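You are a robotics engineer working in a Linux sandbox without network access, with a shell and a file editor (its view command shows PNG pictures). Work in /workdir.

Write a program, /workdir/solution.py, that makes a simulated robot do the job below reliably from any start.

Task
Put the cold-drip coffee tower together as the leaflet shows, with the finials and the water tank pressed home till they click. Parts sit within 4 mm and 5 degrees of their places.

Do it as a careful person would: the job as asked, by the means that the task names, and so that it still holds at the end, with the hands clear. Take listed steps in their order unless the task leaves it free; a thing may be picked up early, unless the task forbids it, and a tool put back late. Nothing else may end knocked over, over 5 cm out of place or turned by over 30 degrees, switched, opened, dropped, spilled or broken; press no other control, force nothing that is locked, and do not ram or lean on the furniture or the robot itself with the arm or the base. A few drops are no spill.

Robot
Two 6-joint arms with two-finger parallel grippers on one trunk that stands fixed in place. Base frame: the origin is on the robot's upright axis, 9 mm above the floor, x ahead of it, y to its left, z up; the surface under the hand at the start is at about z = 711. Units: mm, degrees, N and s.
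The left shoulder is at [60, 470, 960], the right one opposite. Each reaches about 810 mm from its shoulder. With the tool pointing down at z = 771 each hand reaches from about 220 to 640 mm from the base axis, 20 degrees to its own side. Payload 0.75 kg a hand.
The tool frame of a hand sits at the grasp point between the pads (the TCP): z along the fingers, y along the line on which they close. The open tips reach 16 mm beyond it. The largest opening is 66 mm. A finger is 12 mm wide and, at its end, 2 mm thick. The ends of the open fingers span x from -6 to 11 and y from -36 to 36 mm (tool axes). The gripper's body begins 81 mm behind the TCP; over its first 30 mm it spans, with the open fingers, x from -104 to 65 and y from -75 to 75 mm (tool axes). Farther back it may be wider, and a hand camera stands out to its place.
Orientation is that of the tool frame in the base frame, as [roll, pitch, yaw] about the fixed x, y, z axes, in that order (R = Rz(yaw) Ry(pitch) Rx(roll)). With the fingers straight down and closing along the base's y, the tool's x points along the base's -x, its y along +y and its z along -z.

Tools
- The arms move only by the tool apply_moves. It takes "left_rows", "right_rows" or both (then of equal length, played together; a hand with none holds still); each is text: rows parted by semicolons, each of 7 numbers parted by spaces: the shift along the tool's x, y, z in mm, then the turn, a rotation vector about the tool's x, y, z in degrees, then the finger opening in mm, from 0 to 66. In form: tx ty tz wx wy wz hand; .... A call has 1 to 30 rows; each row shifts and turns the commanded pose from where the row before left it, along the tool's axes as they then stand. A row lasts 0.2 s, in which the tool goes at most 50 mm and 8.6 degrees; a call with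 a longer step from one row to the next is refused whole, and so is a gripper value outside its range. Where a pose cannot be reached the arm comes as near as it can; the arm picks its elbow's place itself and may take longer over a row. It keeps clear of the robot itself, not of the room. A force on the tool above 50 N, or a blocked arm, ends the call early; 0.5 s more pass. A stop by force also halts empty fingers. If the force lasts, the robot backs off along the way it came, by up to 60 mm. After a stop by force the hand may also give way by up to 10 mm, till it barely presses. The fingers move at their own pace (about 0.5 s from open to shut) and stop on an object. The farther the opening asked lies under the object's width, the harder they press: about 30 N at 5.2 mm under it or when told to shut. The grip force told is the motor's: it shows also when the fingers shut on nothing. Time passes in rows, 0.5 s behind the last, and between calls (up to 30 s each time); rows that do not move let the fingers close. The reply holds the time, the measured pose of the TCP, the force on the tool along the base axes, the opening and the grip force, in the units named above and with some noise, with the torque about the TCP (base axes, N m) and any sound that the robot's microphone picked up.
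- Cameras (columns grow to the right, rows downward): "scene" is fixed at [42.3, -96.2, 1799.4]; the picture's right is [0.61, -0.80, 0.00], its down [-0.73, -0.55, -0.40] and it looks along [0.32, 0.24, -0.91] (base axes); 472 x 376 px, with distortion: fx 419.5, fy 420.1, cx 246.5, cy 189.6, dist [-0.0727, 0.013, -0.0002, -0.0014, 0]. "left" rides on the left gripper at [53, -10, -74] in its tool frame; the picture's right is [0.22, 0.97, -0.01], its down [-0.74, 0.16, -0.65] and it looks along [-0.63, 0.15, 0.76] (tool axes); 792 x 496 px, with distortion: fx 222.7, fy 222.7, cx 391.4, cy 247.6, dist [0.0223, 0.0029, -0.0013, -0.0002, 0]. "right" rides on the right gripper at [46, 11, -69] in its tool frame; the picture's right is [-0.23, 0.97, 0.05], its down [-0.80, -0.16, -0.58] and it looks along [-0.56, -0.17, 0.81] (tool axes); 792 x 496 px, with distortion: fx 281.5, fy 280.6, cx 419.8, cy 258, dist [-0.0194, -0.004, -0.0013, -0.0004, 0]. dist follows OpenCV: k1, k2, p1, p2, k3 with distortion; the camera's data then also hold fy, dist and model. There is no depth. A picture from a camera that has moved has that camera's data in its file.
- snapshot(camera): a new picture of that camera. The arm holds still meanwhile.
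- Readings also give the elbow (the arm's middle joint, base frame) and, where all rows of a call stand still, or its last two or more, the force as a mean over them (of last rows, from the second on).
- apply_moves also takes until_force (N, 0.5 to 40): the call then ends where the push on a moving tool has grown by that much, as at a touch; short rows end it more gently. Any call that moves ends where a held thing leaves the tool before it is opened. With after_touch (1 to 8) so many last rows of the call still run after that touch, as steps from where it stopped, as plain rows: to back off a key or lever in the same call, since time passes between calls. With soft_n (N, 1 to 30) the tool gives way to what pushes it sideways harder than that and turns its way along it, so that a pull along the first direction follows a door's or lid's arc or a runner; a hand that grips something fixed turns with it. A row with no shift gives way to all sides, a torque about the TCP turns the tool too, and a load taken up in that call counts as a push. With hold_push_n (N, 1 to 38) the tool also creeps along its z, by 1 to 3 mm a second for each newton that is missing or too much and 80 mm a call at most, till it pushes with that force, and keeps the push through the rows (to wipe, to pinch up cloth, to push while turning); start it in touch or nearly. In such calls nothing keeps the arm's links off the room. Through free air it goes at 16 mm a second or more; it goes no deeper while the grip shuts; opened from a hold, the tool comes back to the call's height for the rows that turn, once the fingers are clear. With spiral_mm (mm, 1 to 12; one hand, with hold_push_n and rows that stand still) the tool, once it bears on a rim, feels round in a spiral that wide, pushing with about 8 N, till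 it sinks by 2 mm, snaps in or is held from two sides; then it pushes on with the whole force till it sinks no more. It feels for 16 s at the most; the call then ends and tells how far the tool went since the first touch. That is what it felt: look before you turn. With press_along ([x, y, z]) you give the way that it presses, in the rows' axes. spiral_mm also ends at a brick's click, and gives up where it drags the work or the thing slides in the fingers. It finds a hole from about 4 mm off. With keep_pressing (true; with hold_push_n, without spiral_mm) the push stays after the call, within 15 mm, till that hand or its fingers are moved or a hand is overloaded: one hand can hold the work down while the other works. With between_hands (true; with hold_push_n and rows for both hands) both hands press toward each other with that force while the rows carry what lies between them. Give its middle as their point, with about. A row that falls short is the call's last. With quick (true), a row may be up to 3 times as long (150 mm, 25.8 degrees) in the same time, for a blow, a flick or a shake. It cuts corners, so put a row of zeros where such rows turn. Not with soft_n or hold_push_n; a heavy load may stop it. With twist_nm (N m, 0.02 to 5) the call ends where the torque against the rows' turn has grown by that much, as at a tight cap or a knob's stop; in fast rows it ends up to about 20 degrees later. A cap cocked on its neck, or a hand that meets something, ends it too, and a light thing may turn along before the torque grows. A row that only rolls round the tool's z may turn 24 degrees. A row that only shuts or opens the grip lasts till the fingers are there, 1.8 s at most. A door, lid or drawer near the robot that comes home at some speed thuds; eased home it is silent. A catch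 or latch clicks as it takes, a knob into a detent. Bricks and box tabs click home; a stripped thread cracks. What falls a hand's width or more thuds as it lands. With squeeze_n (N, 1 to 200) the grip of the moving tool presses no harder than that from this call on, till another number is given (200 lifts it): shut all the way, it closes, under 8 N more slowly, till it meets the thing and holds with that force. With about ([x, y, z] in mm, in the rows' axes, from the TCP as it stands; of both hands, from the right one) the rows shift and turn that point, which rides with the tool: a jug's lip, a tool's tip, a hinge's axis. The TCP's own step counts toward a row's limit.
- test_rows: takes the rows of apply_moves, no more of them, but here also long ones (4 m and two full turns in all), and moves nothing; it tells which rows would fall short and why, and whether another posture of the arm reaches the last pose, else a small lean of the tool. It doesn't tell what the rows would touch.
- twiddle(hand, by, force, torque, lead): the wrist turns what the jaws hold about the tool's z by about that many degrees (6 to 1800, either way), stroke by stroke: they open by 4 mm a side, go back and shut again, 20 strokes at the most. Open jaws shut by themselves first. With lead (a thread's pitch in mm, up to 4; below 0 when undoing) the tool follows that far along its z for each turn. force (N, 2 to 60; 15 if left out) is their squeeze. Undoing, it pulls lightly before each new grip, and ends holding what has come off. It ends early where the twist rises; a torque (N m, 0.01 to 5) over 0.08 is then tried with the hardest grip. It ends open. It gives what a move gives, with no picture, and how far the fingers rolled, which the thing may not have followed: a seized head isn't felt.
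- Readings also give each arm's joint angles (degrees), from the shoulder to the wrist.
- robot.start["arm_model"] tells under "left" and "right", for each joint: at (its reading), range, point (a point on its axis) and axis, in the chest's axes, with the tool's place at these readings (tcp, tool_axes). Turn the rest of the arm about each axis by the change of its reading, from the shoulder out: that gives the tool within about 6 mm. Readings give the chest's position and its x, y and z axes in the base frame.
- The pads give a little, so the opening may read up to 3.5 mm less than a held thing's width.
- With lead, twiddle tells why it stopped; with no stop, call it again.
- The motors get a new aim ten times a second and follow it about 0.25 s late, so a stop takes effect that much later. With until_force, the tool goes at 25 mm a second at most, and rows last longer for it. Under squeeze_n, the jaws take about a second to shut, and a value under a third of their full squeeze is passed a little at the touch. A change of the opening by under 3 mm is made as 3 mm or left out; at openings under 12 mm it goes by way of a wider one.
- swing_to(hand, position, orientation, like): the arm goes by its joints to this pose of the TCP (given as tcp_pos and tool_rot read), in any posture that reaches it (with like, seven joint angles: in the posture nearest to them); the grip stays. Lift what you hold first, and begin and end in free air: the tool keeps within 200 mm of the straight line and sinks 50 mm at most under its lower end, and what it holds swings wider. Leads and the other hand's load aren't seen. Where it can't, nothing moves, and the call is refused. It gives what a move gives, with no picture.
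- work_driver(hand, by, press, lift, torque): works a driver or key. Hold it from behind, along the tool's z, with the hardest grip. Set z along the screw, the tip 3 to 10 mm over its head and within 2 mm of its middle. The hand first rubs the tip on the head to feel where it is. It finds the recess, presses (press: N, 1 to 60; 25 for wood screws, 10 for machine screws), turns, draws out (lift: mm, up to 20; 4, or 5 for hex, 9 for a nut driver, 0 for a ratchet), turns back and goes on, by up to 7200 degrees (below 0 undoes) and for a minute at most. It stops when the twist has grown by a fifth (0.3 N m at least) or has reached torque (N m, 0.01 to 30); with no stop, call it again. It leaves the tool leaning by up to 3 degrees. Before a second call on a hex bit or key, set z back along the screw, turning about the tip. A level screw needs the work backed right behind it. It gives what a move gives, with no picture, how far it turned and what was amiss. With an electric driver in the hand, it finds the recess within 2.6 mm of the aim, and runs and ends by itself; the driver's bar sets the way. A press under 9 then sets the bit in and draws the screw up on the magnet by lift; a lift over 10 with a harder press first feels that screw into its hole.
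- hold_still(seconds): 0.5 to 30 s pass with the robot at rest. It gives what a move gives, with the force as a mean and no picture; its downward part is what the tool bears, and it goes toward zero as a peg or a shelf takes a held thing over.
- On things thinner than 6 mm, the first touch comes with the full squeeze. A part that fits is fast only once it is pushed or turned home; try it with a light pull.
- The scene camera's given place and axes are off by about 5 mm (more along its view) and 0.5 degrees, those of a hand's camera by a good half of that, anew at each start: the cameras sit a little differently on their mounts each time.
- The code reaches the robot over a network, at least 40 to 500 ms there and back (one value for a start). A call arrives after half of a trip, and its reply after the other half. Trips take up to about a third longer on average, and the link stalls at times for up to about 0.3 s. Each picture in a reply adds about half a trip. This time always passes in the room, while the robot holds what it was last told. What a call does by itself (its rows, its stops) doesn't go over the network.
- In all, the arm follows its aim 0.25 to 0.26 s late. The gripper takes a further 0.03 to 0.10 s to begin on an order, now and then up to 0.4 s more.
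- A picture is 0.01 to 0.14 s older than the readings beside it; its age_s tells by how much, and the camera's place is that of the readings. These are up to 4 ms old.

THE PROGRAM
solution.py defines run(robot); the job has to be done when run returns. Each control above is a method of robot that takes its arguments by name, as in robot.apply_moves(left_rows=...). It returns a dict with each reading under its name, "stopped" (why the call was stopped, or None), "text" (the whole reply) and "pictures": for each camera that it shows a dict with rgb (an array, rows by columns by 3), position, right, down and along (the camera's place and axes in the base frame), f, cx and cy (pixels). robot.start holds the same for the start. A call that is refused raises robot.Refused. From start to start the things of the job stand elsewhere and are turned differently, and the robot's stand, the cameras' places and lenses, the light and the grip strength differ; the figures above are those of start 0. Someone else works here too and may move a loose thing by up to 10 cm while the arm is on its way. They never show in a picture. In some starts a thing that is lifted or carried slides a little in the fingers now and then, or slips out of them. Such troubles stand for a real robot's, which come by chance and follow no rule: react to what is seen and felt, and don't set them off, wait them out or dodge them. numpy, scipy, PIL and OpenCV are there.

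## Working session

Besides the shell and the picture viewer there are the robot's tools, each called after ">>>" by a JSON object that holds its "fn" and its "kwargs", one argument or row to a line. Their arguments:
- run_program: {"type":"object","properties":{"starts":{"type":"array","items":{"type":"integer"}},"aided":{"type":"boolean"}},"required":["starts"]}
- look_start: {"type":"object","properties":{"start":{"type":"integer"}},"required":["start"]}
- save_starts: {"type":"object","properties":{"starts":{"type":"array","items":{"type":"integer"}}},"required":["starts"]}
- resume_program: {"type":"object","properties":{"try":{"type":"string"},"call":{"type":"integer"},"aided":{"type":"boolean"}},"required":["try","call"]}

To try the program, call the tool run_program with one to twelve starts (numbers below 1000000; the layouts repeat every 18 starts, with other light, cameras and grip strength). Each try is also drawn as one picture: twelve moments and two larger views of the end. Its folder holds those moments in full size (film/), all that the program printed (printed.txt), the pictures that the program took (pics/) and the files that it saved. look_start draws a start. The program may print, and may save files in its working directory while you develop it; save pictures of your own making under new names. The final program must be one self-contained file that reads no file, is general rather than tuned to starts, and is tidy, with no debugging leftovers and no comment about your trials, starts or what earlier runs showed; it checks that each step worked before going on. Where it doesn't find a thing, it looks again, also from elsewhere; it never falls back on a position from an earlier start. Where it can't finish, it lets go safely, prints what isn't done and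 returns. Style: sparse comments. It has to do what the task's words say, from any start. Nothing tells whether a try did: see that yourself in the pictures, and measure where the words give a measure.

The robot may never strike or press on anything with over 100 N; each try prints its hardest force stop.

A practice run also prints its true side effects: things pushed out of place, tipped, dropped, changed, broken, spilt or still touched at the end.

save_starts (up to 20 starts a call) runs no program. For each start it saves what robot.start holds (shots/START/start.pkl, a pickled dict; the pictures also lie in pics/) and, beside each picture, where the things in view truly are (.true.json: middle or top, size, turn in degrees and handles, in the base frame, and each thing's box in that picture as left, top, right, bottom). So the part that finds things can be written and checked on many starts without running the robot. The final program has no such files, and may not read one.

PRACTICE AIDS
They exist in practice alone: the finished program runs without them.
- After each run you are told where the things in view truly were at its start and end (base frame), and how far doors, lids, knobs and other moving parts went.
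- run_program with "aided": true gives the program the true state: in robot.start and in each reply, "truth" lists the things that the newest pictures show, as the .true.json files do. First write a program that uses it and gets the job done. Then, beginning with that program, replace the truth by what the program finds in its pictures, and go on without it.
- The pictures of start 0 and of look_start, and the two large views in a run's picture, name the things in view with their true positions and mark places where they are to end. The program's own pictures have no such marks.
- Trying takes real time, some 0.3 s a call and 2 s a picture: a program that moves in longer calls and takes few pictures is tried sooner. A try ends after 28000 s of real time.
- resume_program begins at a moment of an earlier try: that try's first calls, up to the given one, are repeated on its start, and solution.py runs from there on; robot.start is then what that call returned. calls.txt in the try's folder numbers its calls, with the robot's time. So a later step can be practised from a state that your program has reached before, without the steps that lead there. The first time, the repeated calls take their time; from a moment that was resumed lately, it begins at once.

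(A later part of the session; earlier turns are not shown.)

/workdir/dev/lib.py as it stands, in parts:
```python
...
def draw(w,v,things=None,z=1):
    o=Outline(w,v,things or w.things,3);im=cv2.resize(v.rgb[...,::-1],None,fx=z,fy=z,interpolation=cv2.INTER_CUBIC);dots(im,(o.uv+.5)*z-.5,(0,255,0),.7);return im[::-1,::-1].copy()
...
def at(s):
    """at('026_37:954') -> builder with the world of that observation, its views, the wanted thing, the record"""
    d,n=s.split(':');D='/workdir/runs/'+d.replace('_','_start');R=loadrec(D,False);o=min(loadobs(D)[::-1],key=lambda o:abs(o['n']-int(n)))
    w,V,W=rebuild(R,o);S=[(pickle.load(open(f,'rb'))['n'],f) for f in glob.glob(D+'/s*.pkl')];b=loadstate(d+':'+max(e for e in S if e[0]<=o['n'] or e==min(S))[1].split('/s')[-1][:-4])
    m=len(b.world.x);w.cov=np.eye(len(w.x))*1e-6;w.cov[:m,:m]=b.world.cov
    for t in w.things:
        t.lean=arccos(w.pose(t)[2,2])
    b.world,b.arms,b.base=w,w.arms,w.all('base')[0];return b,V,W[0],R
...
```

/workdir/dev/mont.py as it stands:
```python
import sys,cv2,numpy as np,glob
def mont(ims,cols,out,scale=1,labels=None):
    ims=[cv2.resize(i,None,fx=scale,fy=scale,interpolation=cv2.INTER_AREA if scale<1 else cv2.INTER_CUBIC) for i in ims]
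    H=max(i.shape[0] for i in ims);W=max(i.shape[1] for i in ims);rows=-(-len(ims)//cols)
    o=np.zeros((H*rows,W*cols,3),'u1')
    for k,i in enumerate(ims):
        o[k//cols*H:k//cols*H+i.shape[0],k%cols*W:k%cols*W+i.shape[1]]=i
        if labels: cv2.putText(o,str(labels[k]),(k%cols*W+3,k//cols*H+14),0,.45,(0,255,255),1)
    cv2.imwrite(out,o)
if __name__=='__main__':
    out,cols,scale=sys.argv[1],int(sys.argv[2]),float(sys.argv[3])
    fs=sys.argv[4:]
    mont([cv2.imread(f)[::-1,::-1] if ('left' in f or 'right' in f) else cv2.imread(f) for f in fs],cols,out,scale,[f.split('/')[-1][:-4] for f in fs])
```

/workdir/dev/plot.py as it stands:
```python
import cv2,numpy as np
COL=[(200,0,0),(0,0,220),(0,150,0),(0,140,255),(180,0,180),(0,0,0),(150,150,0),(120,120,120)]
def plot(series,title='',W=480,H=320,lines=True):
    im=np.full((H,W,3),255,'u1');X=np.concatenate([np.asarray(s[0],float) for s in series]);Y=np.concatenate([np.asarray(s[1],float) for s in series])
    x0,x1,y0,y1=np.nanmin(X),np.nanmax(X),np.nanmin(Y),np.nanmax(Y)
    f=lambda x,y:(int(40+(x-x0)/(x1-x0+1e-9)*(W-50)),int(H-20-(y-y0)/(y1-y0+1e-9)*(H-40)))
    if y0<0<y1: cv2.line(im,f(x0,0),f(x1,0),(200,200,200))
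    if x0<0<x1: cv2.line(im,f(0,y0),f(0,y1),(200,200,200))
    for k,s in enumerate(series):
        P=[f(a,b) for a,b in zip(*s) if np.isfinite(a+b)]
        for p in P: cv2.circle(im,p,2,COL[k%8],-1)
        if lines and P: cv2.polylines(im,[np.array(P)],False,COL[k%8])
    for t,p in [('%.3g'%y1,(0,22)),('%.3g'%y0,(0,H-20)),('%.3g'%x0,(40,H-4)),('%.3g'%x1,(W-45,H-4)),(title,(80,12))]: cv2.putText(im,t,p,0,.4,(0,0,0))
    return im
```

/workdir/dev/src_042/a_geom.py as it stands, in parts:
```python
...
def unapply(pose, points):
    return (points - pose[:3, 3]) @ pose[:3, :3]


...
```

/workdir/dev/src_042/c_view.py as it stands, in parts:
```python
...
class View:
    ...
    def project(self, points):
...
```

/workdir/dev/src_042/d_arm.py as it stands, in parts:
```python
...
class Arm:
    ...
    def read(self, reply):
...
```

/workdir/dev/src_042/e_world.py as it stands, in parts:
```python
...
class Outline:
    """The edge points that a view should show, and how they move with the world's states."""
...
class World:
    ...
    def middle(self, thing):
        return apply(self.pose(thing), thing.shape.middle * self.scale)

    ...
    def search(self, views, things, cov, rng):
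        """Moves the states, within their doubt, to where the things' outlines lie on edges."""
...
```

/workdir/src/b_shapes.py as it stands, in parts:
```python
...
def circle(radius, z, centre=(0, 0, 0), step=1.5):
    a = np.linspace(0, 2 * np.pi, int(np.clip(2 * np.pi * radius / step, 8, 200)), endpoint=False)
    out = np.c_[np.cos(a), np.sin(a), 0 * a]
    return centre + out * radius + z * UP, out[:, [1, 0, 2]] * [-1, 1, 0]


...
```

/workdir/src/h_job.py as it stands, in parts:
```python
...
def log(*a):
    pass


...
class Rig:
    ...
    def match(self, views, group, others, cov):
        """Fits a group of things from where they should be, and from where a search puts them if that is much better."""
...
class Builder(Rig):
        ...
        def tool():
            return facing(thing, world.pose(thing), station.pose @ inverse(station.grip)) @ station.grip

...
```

>>> {"fn": "run_program", "kwargs": {
  "starts": [142,151,1069,147,152,154,155,157,158,159,160,161]
}}

```text
start 142: the program ran to its end; ended at 1291 s after 960 calls; force stops 0; side effects: none; picture: runs/045_start142/film.png
truly, at the start (base frame, mm): tower base middle [362.0, 40.0, 731.0], turned 124.0 degrees; cork coaster middle [265.0, -298.0, 724.0], turned -158.0 degrees; coffee beaker middle [288.0, 322.0, 757.0], turned 25.0 degrees; long tower post middle [561.0, 288.0, 809.0], turned -98.0 degrees; short tower post middle [462.0, 205.0, 788.0], turned -113.0 degrees; long tower post middle [553.0, 232.0, 809.0], turned -98.0 degrees; short tower post middle [464.0, 245.0, 788.0], turned -98.0 degrees; long tower post middle [545.0, 176.0, 809.0], turned -98.0 degrees; short tower post middle [461.0, 291.0, 788.0], turned -109.0 degrees; filter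 shelf middle [415.0, -178.0, 723.0], turned -92.0 degrees; valve shelf middle [268.0, -146.0, 723.0], turned -98.0 degrees; grounds cup middle [403.0, 429.0, 753.0], turned 44.0 degrees; steel sieve middle [365.0, 218.0, 741.0], turned -62.0 degrees; drip spreader middle [594.0, -233.0, 727.0], turned 52.0 degrees; drip valve middle [537.0, 341.0, 744.0], turned 74.0 degrees; tank lid middle [422.0, -283.0, 733.0], turned -35.0 degrees
truly, at the end (base frame, mm): tower base middle [362.0, 40.0, 731.0], turned 124.0 degrees; cork coaster middle [362.0, 40.0, 748.0], turned 100.0 degrees; coffee beaker middle [362.0, 39.0, 793.0], turned 103.0 degrees; long tower post middle [358.0, 107.0, 807.0], turned 175.0 degrees; long tower post middle [306.0, 3.0, 807.0], turned -170.0 degrees; short tower post middle [306.0, 2.0, 925.0], turned 160.0 degrees; long tower post middle [422.0, 11.0, 807.0], turned -141.0 degrees; short tower post middle [358.0, 107.0, 925.0], turned 179.0 degrees; filter shelf middle [377.0, 33.0, 860.0], turned -116.0 degrees; valve shelf middle [348.0, 30.0, 966.0], turned 124.0 degrees; drip valve middle [362.0, 39.0, 970.0], turned -29.0 degrees; tank lid middle [362.0, 39.0, 1081.0], turned 89.0 degrees; brass finial middle [358.0, 107.0, 982.0], turned 170.0 degrees; brass finial middle [422.0, 11.0, 982.0], turned -162.0 degrees; brass finial middle [306.0, 2.0, 982.0], turned -156.0 degrees; water tank middle [362.0, 39.0, 1027.0], turned 168.0 degrees
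The tank is not where it was; looking for it.
[] cpu 165 mem 282

start 151: the program ran to its end; ended at 1800 s after 994 calls; force stops 0; side effects: none; picture: runs/045_start151/film.png
truly, at the start (base frame, mm): tower base middle [412.0, 415.0, 728.0], turned 170.0 degrees; cork coaster middle [390.0, -28.0, 721.0], turned -170.0 degrees; coffee beaker middle [222.0, 632.0, 753.0], turned -45.0 degrees; long tower post middle [384.0, 661.0, 804.0], turned -81.0 degrees; short tower post middle [304.0, 529.0, 783.0], turned -87.0 degrees; long tower post middle [393.0, 607.0, 804.0], turned -81.0 degrees; short tower post middle [305.0, 569.0, 783.0], turned -78.0 degrees; long tower post middle [401.0, 553.0, 804.0], turned -81.0 degrees; short tower post middle [284.0, 654.0, 783.0], turned -85.0 degrees; filter shelf middle [191.0, 165.0, 720.0], turned 162.0 degrees; valve shelf middle [377.0, 187.0, 720.0], turned 27.0 degrees; grounds cup middle [202.0, 375.0, 750.0], turned 144.0 degrees; steel sieve middle [547.0, 86.0, 738.0], turned -94.0 degrees; drip spreader middle [257.0, -20.0, 724.0], turned 94.0 degrees; drip valve middle [191.0, 807.0, 740.0], turned -137.0 degrees; tank lid middle [432.0, 732.0, 730.0], turned 18.0 degrees
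truly, at the end (base frame, mm): tower base middle [412.0, 415.0, 728.0], turned 170.0 degrees; cork coaster middle [412.0, 414.0, 744.0], turned -2.0 degrees; coffee beaker middle [413.0, 414.0, 788.0], turned -100.0 degrees; long tower post middle [362.0, 457.0, 801.0], turned -136.0 degrees; long tower post middle [401.0, 351.0, 801.0], turned -120.0 degrees; short tower post middle [401.0, 351.0, 916.0], turned 152.0 degrees; short tower post middle [362.0, 457.0, 916.0], turned -33.0 degrees; filter shelf middle [409.0, 399.0, 853.0], turned 170.0 degrees; valve shelf middle [400.0, 427.0, 956.0], turned 50.0 degrees; grounds cup middle [412.0, 414.0, 874.0], turned -89.0 degrees; drip spreader middle [413.0, 414.0, 911.0], turned 175.0 degrees; drip valve middle [412.0, 417.0, 959.0], turned -124.0 degrees; tank lid middle [412.0, 417.0, 1067.0], turned 24.0 degrees; brass finial middle [362.0, 457.0, 971.0], turned 164.0 degrees; brass finial middle [401.0, 351.0, 971.0], turned -129.0 degrees; brass finial middle [473.0, 438.0, 971.0], turned -15.0 degrees
The filter shelf is not where it was; looking for it.
The filter shelf is not where it was; looking for it.
The valve has slipped from the fingers; looking for it.
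[] cpu 210 mem 317

start 1069: the program ran to its end; ended at 1307 s after 983 calls; force stops 0; side effects: none; picture: runs/045_start1069/film.png
truly, at the start (base frame, mm): tower base middle [412.0, 415.0, 728.0], turned 170.0 degrees; cork coaster middle [390.0, -28.0, 721.0], turned -170.0 degrees; coffee beaker middle [213.0, 620.0, 753.0], turned -45.0 degrees; long tower post middle [384.0, 661.0, 804.0], turned -81.0 degrees; short tower post middle [304.0, 529.0, 783.0], turned -87.0 degrees; long tower post middle [393.0, 607.0, 804.0], turned -81.0 degrees; short tower post middle [305.0, 569.0, 783.0], turned -78.0 degrees; long tower post middle [401.0, 553.0, 804.0], turned -81.0 degrees; short tower post middle [284.0, 654.0, 783.0], turned -85.0 degrees; filter shelf middle [191.0, 165.0, 720.0], turned 162.0 degrees; valve shelf middle [377.0, 187.0, 720.0], turned 27.0 degrees; grounds cup middle [202.0, 375.0, 750.0], turned 143.0 degrees; steel sieve middle [547.0, 86.0, 738.0], turned -94.0 degrees; drip spreader middle [257.0, -20.0, 724.0], turned 94.0 degrees; drip valve middle [191.0, 807.0, 740.0], turned -137.0 degrees; tank lid middle [432.0, 732.0, 730.0], turned 18.0 degrees
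truly, at the end (base frame, mm): tower base middle [412.0, 415.0, 728.0], turned 170.0 degrees; cork coaster middle [411.0, 415.0, 744.0], turned 0.0 degrees; long tower post middle [401.0, 351.0, 801.0], turned -120.0 degrees; short tower post middle [401.0, 351.0, 916.0], turned 153.0 degrees; filter shelf middle [409.0, 399.0, 853.0], turned 171.0 degrees; valve shelf middle [400.0, 426.0, 956.0], turned 50.0 degrees; drip valve middle [413.0, 416.0, 959.0], turned -146.0 degrees; tank lid middle [412.0, 416.0, 1067.0], turned 24.0 degrees; brass finial middle [362.0, 457.0, 971.0], turned 166.0 degrees; brass finial middle [401.0, 351.0, 971.0], turned -173.0 degrees; water tank middle [413.0, 416.0, 1015.0], turned 135.0 degrees; bird perch middle [500.0, -494.0, 756.0], turned 9.0 degrees; bird perch middle [509.0, -550.0, 756.0], turned 9.0 degrees; bird perch middle [518.0, -607.0, 756.0], turned 9.0 degrees
The filter shelf is not where it was; looking for it.
The filter shelf is not where it was; looking for it.
[] cpu 196 mem 312

start 147: the program ran to its end; ended at 1275 s after 975 calls; force stops 0; side effects: none; picture: runs/045_start147/film.png
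truly, at the start (base frame, mm): tower base middle [347.0, 1.0, 723.0], turned -151.0 degrees; cork coaster middle [360.0, -335.0, 716.0], turned 19.0 degrees; coffee beaker middle [273.0, 275.0, 747.0], turned -26.0 degrees; long tower post middle [502.0, 263.0, 797.0], turned -95.0 degrees; short tower post middle [403.0, 165.0, 777.0], turned -95.0 degrees; long tower post middle [497.0, 210.0, 797.0], turned -95.0 degrees; short tower post middle [398.0, 228.0, 777.0], turned -105.0 degrees; long tower post middle [493.0, 157.0, 797.0], turned -95.0 degrees; short tower post middle [422.0, 258.0, 777.0], turned -98.0 degrees; filter shelf middle [228.0, -188.0, 715.0], turned -87.0 degrees; valve shelf middle [403.0, -213.0, 715.0], turned -109.0 degrees; grounds cup middle [556.0, 129.0, 744.0], turned 151.0 degrees; steel sieve middle [284.0, 377.0, 732.0], turned -37.0 degrees; drip spreader middle [209.0, -396.0, 719.0], turned 21.0 degrees; drip valve middle [474.0, 439.0, 727.0], turned -7.0 degrees; tank lid middle [455.0, -316.0, 725.0], turned 56.0 degrees
truly, at the end (base frame, mm): tower base middle [347.0, 1.0, 723.0], turned -151.0 degrees; cork coaster middle [347.0, 2.0, 739.0], turned 154.0 degrees; coffee beaker middle [346.0, 2.0, 782.0], turned 64.0 degrees; long tower post middle [284.0, 2.0, 794.0], turned 175.0 degrees; short tower post middle [378.0, -54.0, 906.0], turned -158.0 degrees; long tower post middle [380.0, 56.0, 794.0], turned -171.0 degrees; short tower post middle [380.0, 56.0, 906.0], turned 179.0 degrees; long tower post middle [378.0, -54.0, 794.0], turned -156.0 degrees; short tower post middle [284.0, 2.0, 906.0], turned 171.0 degrees; filter shelf middle [355.0, -12.0, 845.0], turned -151.0 degrees; valve shelf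 middle [355.0, -12.0, 945.0], turned -151.0 degrees; grounds cup middle [347.0, 2.0, 865.0], turned 120.0 degrees; drip spreader middle [347.0, 2.0, 902.0], turned -70.0 degrees; drip valve middle [347.0, 1.0, 948.0], turned -80.0 degrees; tank lid middle [347.0, 2.0, 1053.0], turned 13.0 degrees; brass finial middle [380.0, 56.0, 960.0], turned 103.0 degrees
The valve shelf is not where it was; looking for it.
[] cpu 192 mem 326

start 152: the program ran to its end; ended at 1194 s after 912 calls; force stops 0; side effects: none; picture: runs/045_start152/film.png
truly, at the start (base frame, mm): tower base middle [337.0, -19.0, 726.0], turned -101.0 degrees; cork coaster middle [468.0, -399.0, 720.0], turned -109.0 degrees; coffee beaker middle [281.0, 181.0, 750.0], turned -166.0 degrees; long tower post middle [459.0, 248.0, 798.0], turned -84.0 degrees; short tower post middle [381.0, 135.0, 779.0], turned -84.0 degrees; long tower post middle [464.0, 197.0, 798.0], turned -84.0 degrees; short tower post middle [367.0, 173.0, 779.0], turned -87.0 degrees; long tower post middle [470.0, 145.0, 798.0], turned -84.0 degrees; short tower post middle [361.0, 225.0, 779.0], turned -85.0 degrees; filter shelf middle [456.0, -239.0, 719.0], turned -65.0 degrees; valve shelf middle [315.0, -287.0, 719.0], turned 114.0 degrees; grounds cup middle [389.0, 411.0, 747.0], turned -74.0 degrees; steel sieve middle [563.0, -354.0, 735.0], turned -24.0 degrees; drip spreader middle [383.0, -477.0, 722.0], turned 51.0 degrees; drip valve middle [674.0, 271.0, 738.0], turned 79.0 degrees; tank lid middle [531.0, 55.0, 728.0], turned -146.0 degrees
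truly, at the end (base frame, mm): tower base middle [337.0, -19.0, 726.0], turned -101.0 degrees; cork coaster middle [337.0, -20.0, 742.0], turned -75.0 degrees; coffee beaker middle [338.0, -23.0, 784.0], turned -117.0 degrees; long tower post middle [317.0, 39.0, 796.0], turned -95.0 degrees; short tower post middle [398.0, -32.0, 906.0], turned 25.0 degrees; long tower post middle [296.0, -66.0, 796.0], turned 145.0 degrees; short tower post middle [296.0, -66.0, 906.0], turned 173.0 degrees; long tower post middle [398.0, -32.0, 796.0], turned -141.0 degrees; short tower post middle [317.0, 39.0, 906.0], turned -21.0 degrees; filter shelf middle [352.0, -24.0, 846.0], turned -101.0 degrees; valve shelf middle [332.0, -5.0, 944.0], turned 19.0 degrees; grounds cup middle [337.0, -21.0, 866.0], turned -26.0 degrees; drip spreader middle [337.0, -21.0, 901.0], turned -140.0 degrees; drip valve middle [337.0, -20.0, 947.0], turned 38.0 degrees; tank lid middle [337.0, -21.0, 1050.0], turned 171.0 degrees; brass finial middle [398.0, -32.0, 958.0], turned -22.0 degrees
[] cpu 160 mem 280

start 154: the program ran to its end; ended at 1364 s after 898 calls; force stops 0; side effects: none; picture: runs/045_start154/film.png
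truly, at the start (base frame, mm): tower base middle [322.0, 41.0, 737.0], turned -108.0 degrees; cork coaster middle [214.0, -389.0, 731.0], turned -49.0 degrees; coffee beaker middle [300.0, 367.0, 760.0], turned 161.0 degrees; long tower post middle [482.0, 275.0, 807.0], turned -92.0 degrees; short tower post middle [396.0, 192.0, 788.0], turned -88.0 degrees; long tower post middle [481.0, 224.0, 807.0], turned -92.0 degrees; short tower post middle [399.0, 243.0, 788.0], turned -96.0 degrees; long tower post middle [479.0, 174.0, 807.0], turned -92.0 degrees; short tower post middle [392.0, 277.0, 788.0], turned -92.0 degrees; filter shelf middle [403.0, -156.0, 730.0], turned -104.0 degrees; valve shelf middle [242.0, -152.0, 730.0], turned -64.0 degrees; grounds cup middle [626.0, 268.0, 757.0], turned 106.0 degrees; steel sieve middle [537.0, -58.0, 746.0], turned 126.0 degrees; drip spreader middle [476.0, -420.0, 733.0], turned 19.0 degrees; drip valve middle [294.0, 236.0, 748.0], turned 131.0 degrees; tank lid middle [362.0, -438.0, 738.0], turned 124.0 degrees
truly, at the end (base frame, mm): tower base middle [322.0, 41.0, 737.0], turned -108.0 degrees; long tower post middle [310.0, 100.0, 805.0], turned -124.0 degrees; short tower post middle [380.0, 23.0, 911.0], turned -153.0 degrees; long tower post middle [278.0, 1.0, 805.0], turned 146.0 degrees; short tower post middle [278.0, 1.0, 911.0], turned 142.0 degrees; short tower post middle [310.0, 100.0, 911.0], turned 161.0 degrees; filter shelf middle [312.0, 31.0, 852.0], turned 132.0 degrees; valve shelf middle [312.0, 31.0, 947.0], turned 132.0 degrees; drip spreader middle [323.0, 40.0, 906.0], turned 120.0 degrees; drip valve middle [323.0, 41.0, 950.0], turned -141.0 degrees; tank lid middle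 [323.0, 41.0, 1050.0], turned 73.0 degrees; brass finial middle [278.0, 1.0, 961.0], turned -127.0 degrees; brass finial middle [310.0, 100.0, 961.0], turned -116.0 degrees; brass finial middle [380.0, 23.0, 961.0], turned -27.0 degrees; water tank middle [323.0, 41.0, 1002.0], turned 58.0 degrees
The finial is not where it was; looking for it.
[] cpu 154 mem 278

start 155: the program ran to its end; ended at 1371 s after 952 calls; force stops 0; side effects: none; picture: runs/045_start155/film.png
truly, at the start (base frame, mm): tower base middle [350.0, 73.0, 735.0], turned 169.0 degrees; cork coaster middle [306.0, -261.0, 729.0], turned 98.0 degrees; coffee beaker middle [476.0, 599.0, 758.0], turned 92.0 degrees; long tower post middle [492.0, 355.0, 804.0], turned -88.0 degrees; short tower post middle [409.0, 269.0, 786.0], turned -93.0 degrees; long tower post middle [493.0, 305.0, 804.0], turned -88.0 degrees; short tower post middle [390.0, 314.0, 786.0], turned -102.0 degrees; long tower post middle [495.0, 256.0, 804.0], turned -88.0 degrees; short tower post middle [385.0, 366.0, 786.0], turned -97.0 degrees; filter shelf middle [418.0, -168.0, 728.0], turned -71.0 degrees; valve shelf middle [264.0, -99.0, 728.0], turned -98.0 degrees; grounds cup middle [257.0, 466.0, 755.0], turned 42.0 degrees; steel sieve middle [306.0, 227.0, 744.0], turned 29.0 degrees; drip spreader middle [377.0, -370.0, 732.0], turned -37.0 degrees; drip valve middle [659.0, 354.0, 746.0], turned 6.0 degrees; tank lid middle [597.0, -202.0, 737.0], turned 60.0 degrees
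truly, at the end (base frame, mm): tower base middle [351.0, 73.0, 735.0], turned 169.0 degrees; cork coaster middle [350.0, 73.0, 750.0], turned -19.0 degrees; coffee beaker middle [351.0, 72.0, 791.0], turned 65.0 degrees; long tower post middle [306.0, 113.0, 803.0], turned -131.0 degrees; short tower post middle [339.0, 15.0, 907.0], turned 165.0 degrees; long tower post middle [407.0, 92.0, 803.0], turned 156.0 degrees; short tower post middle [407.0, 92.0, 907.0], turned -174.0 degrees; long tower post middle [339.0, 15.0, 803.0], turned 170.0 degrees; short tower post middle [306.0, 113.0, 907.0], turned -64.0 degrees; filter shelf middle [348.0, 59.0, 850.0], turned 169.0 degrees; valve shelf middle [348.0, 59.0, 944.0], turned 169.0 degrees; drip valve middle [351.0, 74.0, 947.0], turned -6.0 degrees; tank lid middle [352.0, 74.0, 1045.0], turned 139.0 degrees; brass finial middle [407.0, 92.0, 957.0], turned -44.0 degrees; brass finial middle [339.0, 15.0, 957.0], turned 40.0 degrees; brass finial middle [306.0, 113.0, 957.0], turned 124.0 degrees
The beaker is not where it was; looking for it.
[] cpu 193 mem 324

start 157: the program ran to its end; ended at 1284 s after 948 calls; force stops 0; side effects: none; picture: runs/045_start157/film.png
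truly, at the start (base frame, mm): tower base middle [366.0, -53.0, 739.0], turned -85.0 degrees; cork coaster middle [245.0, -441.0, 733.0], turned -88.0 degrees; coffee beaker middle [554.0, 247.0, 765.0], turned 129.0 degrees; long tower post middle [486.0, 223.0, 816.0], turned -91.0 degrees; short tower post middle [385.0, 121.0, 796.0], turned -78.0 degrees; long tower post middle [486.0, 167.0, 816.0], turned -91.0 degrees; short tower post middle [396.0, 182.0, 796.0], turned -101.0 degrees; long tower post middle [485.0, 112.0, 816.0], turned -91.0 degrees; short tower post middle [396.0, 224.0, 796.0], turned -91.0 degrees; filter shelf middle [241.0, -226.0, 731.0], turned 123.0 degrees; valve shelf middle [413.0, -216.0, 731.0], turned 46.0 degrees; grounds cup middle [228.0, 231.0, 761.0], turned -85.0 degrees; steel sieve middle [309.0, 369.0, 749.0], turned -22.0 degrees; drip spreader middle [436.0, -380.0, 735.0], turned -172.0 degrees; drip valve middle [205.0, 321.0, 752.0], turned -28.0 degrees; tank lid middle [535.0, -474.0, 741.0], turned 24.0 degrees
truly, at the end (base frame, mm): tower base middle [366.0, -53.0, 739.0], turned -85.0 degrees; cork coaster middle [366.0, -54.0, 756.0], turned -143.0 degrees; coffee beaker middle [366.0, -53.0, 801.0], turned 164.0 degrees; long tower post middle [328.0, 1.0, 814.0], turned -116.0 degrees; short tower post middle [338.0, -113.0, 931.0], turned -149.0 degrees; long tower post middle [432.0, -48.0, 814.0], turned -161.0 degrees; short tower post middle [432.0, -48.0, 931.0], turned 158.0 degrees; long tower post middle [338.0, -113.0, 814.0], turned -176.0 degrees; short tower post middle [329.0, 1.0, 931.0], turned -70.0 degrees; filter shelf middle [359.0, -69.0, 867.0], turned 155.0 degrees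; valve shelf middle [357.0, -40.0, 972.0], turned 34.0 degrees; grounds cup middle [366.0, -53.0, 889.0], turned 26.0 degrees; drip spreader middle [365.0, -53.0, 927.0], turned -84.0 degrees; drip valve middle [367.0, -54.0, 975.0], turned 65.0 degrees; tank lid middle [367.0, -54.0, 1086.0], turned 132.0 degrees; brass finial middle [338.0, -113.0, 987.0], turned -62.0 degrees
The tank is not where it was; looking for it.
[] cpu 183 mem 316

start 158: the program ran to its end; ended at 2387 s after 1609 calls; force stops 0; side effects: cd finial2 on the floor; picture: runs/045_start158/film.png
truly, at the start (base frame, mm): tower base middle [338.0, -3.0, 727.0], turned -94.0 degrees; cork coaster middle [255.0, -364.0, 720.0], turned -103.0 degrees; coffee beaker middle [209.0, 366.0, 751.0], turned -159.0 degrees; long tower post middle [442.0, 290.0, 801.0], turned -83.0 degrees; short tower post middle [361.0, 186.0, 781.0], turned -80.0 degrees; long tower post middle [449.0, 237.0, 801.0], turned -83.0 degrees; short tower post middle [368.0, 236.0, 781.0], turned -87.0 degrees; long tower post middle [456.0, 183.0, 801.0], turned -83.0 degrees; short tower post middle [353.0, 279.0, 781.0], turned -83.0 degrees; filter shelf middle [430.0, -167.0, 719.0], turned -93.0 degrees; valve shelf middle [248.0, -169.0, 719.0], turned -83.0 degrees; grounds cup middle [232.0, 278.0, 748.0], turned 166.0 degrees; steel sieve middle [529.0, 355.0, 736.0], turned 125.0 degrees; drip spreader middle [588.0, -181.0, 723.0], turned 172.0 degrees; drip valve middle [255.0, 164.0, 739.0], turned -55.0 degrees; tank lid middle [585.0, -331.0, 728.0], turned 156.0 degrees
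truly, at the end (base frame, mm): tower base middle [338.0, -3.0, 727.0], turned -94.0 degrees; cork coaster middle [338.0, -3.0, 743.0], turned -170.0 degrees; long tower post middle [310.0, 55.0, 799.0], turned 154.0 degrees; short tower post middle [402.0, -7.0, 913.0], turned -151.0 degrees; long tower post middle [303.0, -56.0, 799.0], turned 157.0 degrees; short tower post middle [303.0, -56.0, 913.0], turned 150.0 degrees; long tower post middle [402.0, -7.0, 799.0], turned -176.0 degrees; short tower post middle [310.0, 55.0, 913.0], turned 173.0 degrees; filter shelf middle [354.0, -3.0, 851.0], turned -94.0 degrees; valve shelf middle [329.0, -15.0, 952.0], turned 146.0 degrees; grounds cup middle [339.0, -2.0, 871.0], turned -93.0 degrees; drip spreader middle [338.0, -2.0, 908.0], turned -162.0 degrees; drip valve middle [248.0, 136.0, 728.0], turned -13.0 degrees; tank lid middle [585.0, -331.0, 728.0], turned 156.0 degrees; brass finial middle [310.0, 55.0, 967.0], turned -112.0 degrees; brass finial middle [402.0, -7.0, 967.0], turned 40.0 degrees
The finial is not where it was; looking for it.
The finial is not where it was; looking for it.
The finial is not where it was; looking for it.
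The finial is not where it was; looking for it.
The finial is not where it was; looking for it.
The finial has slipped from the fingers; looking for it.
The finial is not where it was; looking for it.
The finial is not where it was; looking for it.
The finial is not where it was; looking for it.
The finial is not where it was; looking for it.
The finial is not where it was; looking for it.
The finial is not where it was; looking for it.
The finial is not where it was; looking for it.
The tank is not where it was; looking for it.
The finial is not where it was; looking for it.
The finial is not where it was; looking for it.
The finial is not where it was; looking for it.
The finial is not where it was; looking for it.
The finial is not where it was; looking for it.
The finial is not where it was; looking for it.
15 the finial does not go into its place
['a finial is not in place', 'a valve is not in place'] cpu 526 mem 396

start 159: the program ran to its end; ended at 1463 s after 953 calls; force stops 0; side effects: none; picture: runs/045_start159/film.png
truly, at the start (base frame, mm): tower base middle [378.0, -124.0, 723.0], turned -162.0 degrees; cork coaster middle [240.0, -401.0, 717.0], turned 40.0 degrees; coffee beaker middle [281.0, 287.0, 746.0], turned -21.0 degrees; long tower post middle [519.0, 160.0, 793.0], turned -95.0 degrees; short tower post middle [427.0, 55.0, 774.0], turned -93.0 degrees; long tower post middle [515.0, 110.0, 793.0], turned -95.0 degrees; short tower post middle [428.0, 103.0, 774.0], turned -92.0 degrees; long tower post middle [510.0, 60.0, 793.0], turned -95.0 degrees; short tower post middle [429.0, 168.0, 774.0], turned -95.0 degrees; filter shelf middle [387.0, -319.0, 716.0], turned -106.0 degrees; valve shelf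 middle [263.0, -264.0, 716.0], turned -90.0 degrees; grounds cup middle [377.0, 212.0, 743.0], turned 68.0 degrees; steel sieve middle [640.0, 164.0, 732.0], turned -132.0 degrees; drip spreader middle [483.0, -520.0, 719.0], turned -48.0 degrees; drip valve middle [284.0, 81.0, 734.0], turned 41.0 degrees; tank lid middle [609.0, -454.0, 725.0], turned -176.0 degrees
truly, at the end (base frame, mm): tower base middle [378.0, -124.0, 723.0], turned -162.0 degrees; cork coaster middle [378.0, -124.0, 738.0], turned -1.0 degrees; coffee beaker middle [379.0, -124.0, 779.0], turned 58.0 degrees; long tower post middle [319.0, -112.0, 791.0], turned -91.0 degrees; short tower post middle [396.0, -180.0, 896.0], turned -45.0 degrees; short tower post middle [417.0, -79.0, 896.0], turned -161.0 degrees; long tower post middle [397.0, -180.0, 791.0], turned -31.0 degrees; short tower post middle [319.0, -111.0, 896.0], turned 163.0 degrees; filter shelf middle [382.0, -137.0, 838.0], turned -162.0 degrees; valve shelf middle [363.0, -120.0, 933.0], turned 78.0 degrees; grounds cup middle [377.0, -123.0, 858.0], turned -18.0 degrees; drip spreader middle [377.0, -122.0, 892.0], turned 45.0 degrees; drip valve middle [378.0, -123.0, 936.0], turned -30.0 degrees; tank lid middle [377.0, -123.0, 1035.0], turned -159.0 degrees; brass finial middle [417.0, -79.0, 947.0], turned 78.0 degrees; brass finial middle [396.0, -180.0, 947.0], turned -55.0 degrees
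[] cpu 145 mem 271

start 160: the program ran to its end; ended at 1257 s after 972 calls; force stops 0; side effects: none; picture: runs/045_start160/film.png
truly, at the start (base frame, mm): tower base middle [362.0, 40.0, 731.0], turned 124.0 degrees; cork coaster middle [265.0, -298.0, 724.0], turned -158.0 degrees; coffee beaker middle [288.0, 322.0, 757.0], turned 25.0 degrees; long tower post middle [561.0, 288.0, 809.0], turned -98.0 degrees; short tower post middle [462.0, 205.0, 788.0], turned -113.0 degrees; long tower post middle [553.0, 232.0, 809.0], turned -98.0 degrees; short tower post middle [464.0, 245.0, 788.0], turned -98.0 degrees; long tower post middle [545.0, 176.0, 809.0], turned -98.0 degrees; short tower post middle [461.0, 291.0, 788.0], turned -109.0 degrees; filter shelf middle [415.0, -178.0, 723.0], turned -92.0 degrees; valve shelf middle [268.0, -146.0, 723.0], turned -98.0 degrees; grounds cup middle [403.0, 429.0, 753.0], turned 44.0 degrees; steel sieve middle [365.0, 218.0, 741.0], turned -62.0 degrees; drip spreader middle [594.0, -233.0, 727.0], turned 52.0 degrees; drip valve middle [537.0, 341.0, 744.0], turned 74.0 degrees; tank lid middle [422.0, -283.0, 733.0], turned -35.0 degrees
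truly, at the end (base frame, mm): tower base middle [362.0, 40.0, 731.0], turned 124.0 degrees; cork coaster middle [362.0, 40.0, 748.0], turned 99.0 degrees; short tower post middle [422.0, 11.0, 925.0], turned 145.0 degrees; long tower post middle [307.0, 3.0, 807.0], turned -170.0 degrees; short tower post middle [307.0, 3.0, 925.0], turned 160.0 degrees; long tower post middle [422.0, 11.0, 807.0], turned -141.0 degrees; filter shelf middle [377.0, 32.0, 860.0], turned -116.0 degrees; valve shelf middle [349.0, 30.0, 966.0], turned 124.0 degrees; drip valve middle [363.0, 39.0, 970.0], turned -59.0 degrees; tank lid middle [364.0, 39.0, 1081.0], turned 89.0 degrees; brass finial middle [358.0, 107.0, 982.0], turned 170.0 degrees; brass finial middle [422.0, 11.0, 982.0], turned -129.0 degrees; brass finial middle [307.0, 3.0, 982.0], turned -148.0 degrees; water tank middle [363.0, 39.0, 1027.0], turned 168.0 degrees
[] cpu 150 mem 278

start 161: the program ran to its end; ended at 1639 s after 971 calls; force stops 0; side effects: none; picture: runs/045_start161/film.png
truly, at the start (base frame, mm): tower base middle [309.0, -83.0, 723.0], turned 126.0 degrees; cork coaster middle [330.0, -503.0, 717.0], turned 82.0 degrees; coffee beaker middle [242.0, 347.0, 745.0], turned -168.0 degrees; long tower post middle [483.0, 196.0, 791.0], turned -92.0 degrees; short tower post middle [390.0, 100.0, 773.0], turned -92.0 degrees; long tower post middle [481.0, 147.0, 791.0], turned -92.0 degrees; short tower post middle [391.0, 149.0, 773.0], turned -92.0 degrees; long tower post middle [480.0, 97.0, 791.0], turned -92.0 degrees; short tower post middle [393.0, 199.0, 773.0], turned -92.0 degrees; filter shelf middle [419.0, -275.0, 716.0], turned -71.0 degrees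; valve shelf middle [263.0, -274.0, 716.0], turned 80.0 degrees; grounds cup middle [307.0, 224.0, 742.0], turned 126.0 degrees; steel sieve middle [326.0, 116.0, 732.0], turned -80.0 degrees; drip spreader middle [541.0, -434.0, 719.0], turned 127.0 degrees; drip valve middle [572.0, 339.0, 734.0], turned -77.0 degrees; tank lid middle [474.0, -101.0, 724.0], turned 16.0 degrees
truly, at the end (base frame, mm): tower base middle [308.0, -82.0, 723.0], turned 126.0 degrees; long tower post middle [302.0, -23.0, 789.0], turned -99.0 degrees; short tower post middle [362.0, -107.0, 893.0], turned -160.0 degrees; long tower post middle [260.0, -117.0, 789.0], turned 156.0 degrees; short tower post middle [260.0, -117.0, 893.0], turned 169.0 degrees; long tower post middle [362.0, -106.0, 789.0], turned -157.0 degrees; short tower post middle [302.0, -24.0, 894.0], turned 67.0 degrees; filter shelf middle [322.0, -88.0, 836.0], turned -114.0 degrees; valve shelf middle [306.0, -67.0, 930.0], turned 6.0 degrees; grounds cup middle [308.0, -82.0, 855.0], turned -3.0 degrees; drip spreader middle [308.0, -82.0, 889.0], turned -164.0 degrees; drip valve middle [308.0, -82.0, 933.0], turned -58.0 degrees; tank lid middle [307.0, -82.0, 1031.0], turned -23.0 degrees; brass finial middle [302.0, -24.0, 943.0], turned -156.0 degrees; brass finial middle [362.0, -107.0, 943.0], turned 68.0 degrees; brass finial middle [260.0, -117.0, 943.0], turned -152.0 degrees
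The short post has slipped from the fingers; looking for it.
[] cpu 180 mem 280
```

```bash
cd /workdir; cp dev/final_043.py solution.py; cp -r src dev/src_043
grep -n "FINIAL\|LOST\|found\|false\|stray\|examined\|TROUBLE\|PUSH\|WIDTH\|TAMP\|  end\|BAD\|  to " runs/045_start158/log.txt | awk '/FINIAL/{f=1} f' | cut -c1-190 | head -90
```

```text
521:621/760 FINIAL right lean 30  cost 6.0 skew 0
523:626/760   obs finial 0.00 tower 1.00 BAD
524:626/760   LOST finial [486.4 -17.9 723.4] None
527:648/774   examined finial 0:38/1.18 3:34/1.26 0:33/1.08 173:22/0.82 83:19/0.80 89:19/0.79 90:17/0.67 90:16/0.65
528:648/774   found finial [488.1 -18.8   9. ] [-0.  0.  1.]
529:648/774 FINIAL right lean 30  cost 6.0 skew 0
531:652/774   obs finial 0.00 tower 1.00 BAD
532:652/774   LOST finial [488.1 -18.8 723.6] None
535:673/818   examined finial 0:43/1.21 0:43/1.20 4:36/1.21 180:35/0.93 177:29/0.91 90:26/0.79 88:23/0.77 90:21/0.74
536:673/818   found finial [488.8 -18.4   9.1] [-0.  0.  1.]
537:673/818 FINIAL right lean 30  cost 6.2 skew 0
539:680/818   obs finial 0.00 tower 1.00 BAD
540:680/818   LOST finial [488.8 -18.4 723.7] None
543:700/864   examined finial 0:51/1.38 0:51/1.39 2:49/1.36 180:39/1.00 175:33/0.98 88:27/0.84 90:27/0.84 91:24/0.78
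544:700/864   found finial [489.7 -18.4   9.1] [ 0. -0.  1.]
545:700/864 FINIAL right lean 30  cost 6.3 skew 0
547:707/864   obs finial 0.00 tower 1.00 BAD
548:707/864   LOST finial [489.7 -18.4 723.7] None
551:730/910   examined finial 0:20/0.92 0:19/0.91 180:14/0.63 91:12/0.83 34:11/0.72 90:11/0.59 90:11/0.65 2:11/0.65
552:730/910   found finial [532.7  45.2   9.1] [0. 0. 1.]
553:730/910 FINIAL left lean 30  cost 5.4 skew 0
566:743/970 FINIAL left lean 30  cost 5.4 skew 0
581:755/982   to seat
611:791/1023   end [ 0.3  0.6  0.6  0.2 -0.1 -0. ]
613:791/1023 FINIAL left lean 30  cost 7.4 skew 0
615:798/1023   obs finial 0.08 tower 1.00 BAD
616:798/1023   LOST finial [533.2  43.7 723.4] None
619:820/1037   examined finial 3:35/1.21 0:30/0.97 0:29/0.96 175:26/0.88 90:24/0.79 180:20/0.69 92:20/0.79 90:18/0.76
620:820/1037   found finial [487.6 -18.8   6.1] [-0.  -0.1  1. ]
621:820/1037   stray valve [254.4 163.9  24.3] [-0. -0.  1.]
622:820/1037 FINIAL right lean 20 up cost 17.7 skew 0
640:837/1106   to seat
641:840/1116   WIDTH 0.0
642:840/1116   LOST finial [ 302.1 -215.1 1112.7] right
649:1002/1116   examined finial 116:6/0.67 117:3/0.51 34:3/0.50 61:3/0.49 30:2/0.42 36:0/0.34 150:-1/0.31 0:-1/0.30
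650:1002/1116   found finial [390.  515.7  41.6] [-0.9 -0.1 -0.5]
651:1002/1116 FINIAL right lean 20  cost 4.9 skew 0
653:1008/1116   obs finial 0.02 tower 1.00 BAD
654:1008/1116   LOST finial [541.5 -74.3 723.6] None
657:1022/1383   examined finial 146:10/0.70 146:10/0.70 145:8/0.63 33:0/0.34 49:-1/0.30 180:-3/0.25 0:-4/0.18
658:1022/1383   found finial [623.8 -89.1  11.6] [-0.5 -0.1 -0.8]
659:1022/1383 FINIAL right lean 100 up cost 15.4 skew 0
664:1030/1424   obs finial 0.39 tower 1.00 BAD
665:1030/1424   LOST finial [623.  -88.9 726.7] None
669:1055/1427   examined finial 0:30/1.03 0:30/1.02 3:28/1.11 21:22/0.94 171:15/0.68 89:15/0.71 90:15/0.65 180:14/0.61
670:1055/1427   found finial [ 475.5 -133.7    9.1] [ 0. -0.  1.]
671:1055/1427 FINIAL right lean 20  cost 3.7 skew 0
686:1070/1488   to seat
718:1109/1534   end [-0.1  0.1  0.9  1.  -0.8 -0. ]
719:1109/1534   TAMP left 0.0 [ 0.1  1.  -0. ]
750:1144/1586   obs tank 0.36 tower 1.00 BAD
754:1144/1586   to ('RELAY', array([170.3, 295. , 743.9]), np.float64(6.123233995736766e-17))
769:1158/1603 FINIAL left lean 70 up cost 9.5 skew 0
771:1162/1603   obs finial 0.04 tower 1.00 BAD
772:1162/1603   LOST finial [391.3 514.  756.3] None
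774:1172/1603   examined finial 152:10/0.73 90:5/0.52 82:4/0.50 90:3/0.46 127:3/0.48 113:2/0.48 90:2/0.41 149:1/0.39
775:1172/1603   found finial [359.1 414.2  30.9] [-0.1  0.5 -0.9]
776:1172/1603 FINIAL left lean 110  cost 12.7 skew 0
778:1175/1603   obs finial 0.30 tower 1.00 BAD
779:1175/1603   LOST finial [359.1 414.2 745.5] None
785:1201/1603   examined finial 102:6/0.64 65:5/0.54 27:2/0.46 62:2/0.44 154:1/0.38 130:1/0.37 73:1/0.37 99:1/0.37
786:1201/1603   found finial [423.  319.   21.8] [-0.1  1.  -0.2]
787:1201/1603 FINIAL left lean 60  cost 7.9 skew 0
798:1210/1693 FINIAL left lean 80  cost 10.7 skew 0
800:1213/1693   obs finial 0.44 tower 1.00 BAD
801:1213/1693   LOST finial [429.5 317.8 734.5] None
805:1237/1693   examined finial 123:16/1.04 159:10/0.73 115:7/0.65 30:6/0.67 37:5/0.62 37:3/0.53 149:3/0.43 69:2/0.44
806:1237/1693   found finial [419.1 387.   39.9] [ 0.8 -0.2 -0.6]
807:1237/1693 FINIAL left lean 80  cost 14.6 skew 0
809:1244/1693   obs finial 0.48 tower 1.00 BAD
810:1244/1693   LOST finial [419.1 387.  754.5] None
816:1265/1693   examined finial 54:10/0.79 45:6/0.60 53:5/0.56 53:4/0.50 81:3/0.48 126:3/0.48 46:2/0.45 130:2/0.41
817:1265/1693   found finial [409.7 281.2  26. ] [0.8 0.1 0.6]
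818:1265/1693 FINIAL left lean 40  cost 5.2 skew 0
820:1269/1693   obs finial 0.40 tower 1.00 BAD
821:1269/1693   LOST finial [409.7 281.2 740.5] None
823:1288/1693   examined finial 72:10/0.72 105:4/0.50 90:4/0.44 0:2/0.41 90:2/0.39 157:1/0.35 90:1/0.35 90:1/0.35
824:1288/1693   found finial [348.9 159.8   9.5] [0.9 0.2 0.3]
825:1288/1693 FINIAL left lean 80 up cost 25.7 skew 36
829:1294/1693   LOST tank [215.  295.  743.9] None
833:1324/1842   examined tank 90:112/0.97 90:108/0.95 90:105/1.08 87:104/0.93 91:98/0.89 90:97/1.02 91:86/1.06 90:79/0.86
834:1324/1842   found tank [242.3 298.1  30.6] [-1. -0. -0.]
835:1324/1842   TROUBLE no hand can bring the finial to its place
836:1324/1842   LOST finial [356.  158.9 724.9] None
838:1337/1842   examined finial 116:7/0.65 51:5/0.59 154:4/0.48 46:4/0.50 134:2/0.43 9:2/0.45 70:2/0.42 127:1/0.39
839:1337/1842   found finial [409.9 279.9  16.5] [-0.9 -0.1 -0.4]
840:1337/1842 FINIAL left lean 90  cost 14.5 skew 0
846:1346/1944   obs finial 0.23 tower 1.00 BAD
847:1346/1944   LOST finial [412.  272.4 730.4] None
853:1382/1945   examined finial 72:4/0.46 47:3/0.42 89:1/0.35 78:-0/0.33 90:-0/0.32 96:-3/0.26 63:-3/0.23 106:-4/0.23
```

```bash
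cd /workdir; awk '/BEAKER/{f=1} /LONG POST/{f=0} f' runs/045_start152/log.txt | cut -c1-150 | tail -32; grep "inspected\|  end\|^[0-9/]* [A-Z]" runs/045_start152/log.txt | head -18
```

```text
125/175    near
126/177     glide [ 0.2 -1.2  1.1 -0.1  0.3 -0.3] [ 0.1 -0.9  0.7] 
127/178       inch [ 0.8  0.2 -5.3] step 5.5 owed -0.3 [ 0.8 -1.2  2.2] 
128/179       inch [-1.1  0.9 -2.6] step 2.6 owed 0.0 [-1.2  0.8  1.8] 
129/181       inch [ 0.5 -1.2 -0.8] step 2.2 owed 0.3 [ 1.4 -1.5  1.1] 
130/182       inch [-1.4  1.1  0.6] step 1.1 owed -0.0 [-0.5  0.2  1.3] 
131/183   grip 53.6 of 55.6 [ 0.9 -1.8 -0.7  0.1  0.2 -0.3]
132/186     glide [-0.3  1.1 -1.8  0.5  0.2 -0.1] [ 0.6  0.2 -4.2] 
133/186   obs beaker 0.88 tower 1.00 
133/186   in hand [ 1.4 -0.2  0.5  0.2  0.5 -0.3]
133/186   to seat
139/186     searched 0.77 0.75
139/186   obs beaker 0.77 tower 1.07 
139/186   in hand [ 1.3 -0.2  0.8  0.4  0.3 -0.3]
140/196     glide [ 0.  -0.2  0.8  0.1  0.1  0.2] [ 0.6 -2.1 -0.5] 
142/196     searched 0.76 0.76
142/196   obs beaker 0.76 tower 0.99 
142/196   in hand [ 1.4 -0.3  0.6  0.4  0.4 -0.3]
143/199       inch [ 0.1  0.4 -6.6] step 2.5 owed 0.2 [ 0.8 -1.1  0.3] 
144/200       inch [ 0.6 -0.5 -3.2] step 2.5 owed -0.8 [ 0.4 -0.9 -0.3] 
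145/201       inch [-0.7 -0.1 -1.6] step 2.2 owed 0.6 [-2.8  4.1 -0.3] 
146/202       inch [-0.9  1.4 -0.3] step 1.9 owed 1.0 [ 2.  -0.5  3.6] 
147/203   at 0 [ 0.6 -1.8  0.3 -0.3 -0.1  0.2]
149/203     searched 0.82 0.79
149/203   obs beaker 0.82 tower 1.01 
149/203   in hand [ 1.8 -0.4  0.5  0.4  0.7 -0.3]
149/203   seen at [-0.1 -1.5  0.3 -0.1  0.   0. ]
151/208     glide [-0.   0.9  0.2  0.3  0.  -0. ] [-0.4 -0.5 -3.3] 
154/208     searched 0.85 0.80
154/208   obs beaker 0.85 tower 1.03 
154/208   end [-0.  -2.1  1.   0.1 -0.2  0. ]
154/208 saved 2
78/88 COASTER right lean 0  cost 3.5 skew 0
116/157   end [-0.1 -0.4 -0.8 -0.1 -0.5 -0. ]
116/157 BEAKER left lean 10  cost 2.0 skew 0
154/208   end [-0.  -2.1  1.   0.1 -0.2  0. ]
154/208 LONG POST left lean 30  cost 1.2 skew 0
193/261   end [-0.1  0.8  0.2 -0.   0.2  0. ]
193/261 LONG POST left lean 20  cost 1.1 skew 0
235/323   end [-0.4 -0.5  0.4  0.1 -0.   0. ]
235/323 LONG POST left lean 20  cost 0.8 skew 0
284/383   end [-0.3  0.7  0.5  0.1  0.  -0. ]
291/383   inspected [ 0.  -1.9  0.9]
291/383 FILTER SHELF right lean 10 up cost 3.5 skew 0
332/443   end [ 0.  -0.6  0.2 -0.   0.2  0.3]
332/443 CUP left lean 20  cost 0.8 skew 0
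371/494   end [ 0.5 -0.2 -0.   0.5 -0.1 -0. ]
371/494 SIEVE right lean 10  cost 2.2 skew 0
416/551   end [ 0.9 -0.7 -0.3  0.5  0.1  0. ]
416/551 SPREADER right lean 10  cost 2.3 skew 0
```

```bash
cd /workdir; cat > /tmp/g.py <<'E'
import glob,re,numpy as np
S=[]
for f in sorted(glob.glob('runs/0[34]*/log.txt')):
    cur=None;seen=None;co=np.zeros(2)
    for l in open(f):
        m=re.match(r'\d+/\d+ ([A-Z][A-Z ]+) (left|right)',l)
        if m: cur=m[1];n=0
        v=lambda: np.array(re.search(r'\[(.*?)\]',l)[1].split(),float)[:2]
        if 'seen at' in l: seen=v();n+=1
        if '  end ' in l and cur=='COASTER': co=v()
        if '  end ' in l and cur=='BEAKER': S.append((np.hypot(*seen),np.hypot(*v()),np.hypot(*(v()-seen)),np.hypot(*co),np.hypot(*(v()+co)),n))
S=np.array(S);print(len(S));print(np.percentile(S,[25,50,75,90,97,100],axis=0).round(1))
E
python3 /tmp/g.py; cd dev; export OMP_NUM_THREADS=1 OPENBLAS_NUM_THREADS=1; cat > /tmp/t3.py <<'E'
exec(open("/workdir/dev/lib.py").read())
ims=[]
for n in (626,798,1008,825):
    b,V,th,R=at('045_158:%d'%n);w=b.world
    print(n,len(Outline(w,V[0],[th]).uv),unapply(w.tool(V[0].side),w.middle(th)))
    im=draw(w,V[0]);uv=V[0].size-1-V[0].project(w.middle(th));cv2.circle(im,tuple(uv.astype(int)),18,(255,0,255),1);ims.append(im)
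mont(ims,2,'/workdir/v/a.png',0.85)
E
python3 /tmp/t3.py
```

```text
66
[[0.5 0.7 0.3 0.5 0.7 1. ]
 [0.8 0.9 0.5 0.7 1.2 1. ]
 [1.1 1.4 0.7 0.9 1.8 1. ]
 [1.4 2.  1.  1.  2.4 2. ]
 [1.7 2.4 1.7 1.1 3.  2. ]
 [2.2 2.6 1.9 1.1 3.2 3. ]]
626 0 [ 89.38   3.62 164.31]
798 48 [18.34 -0.65 42.03]
1008 52 [13.28 -0.15 44.92]
825 40 [19.07 -0.64 79.22]
```

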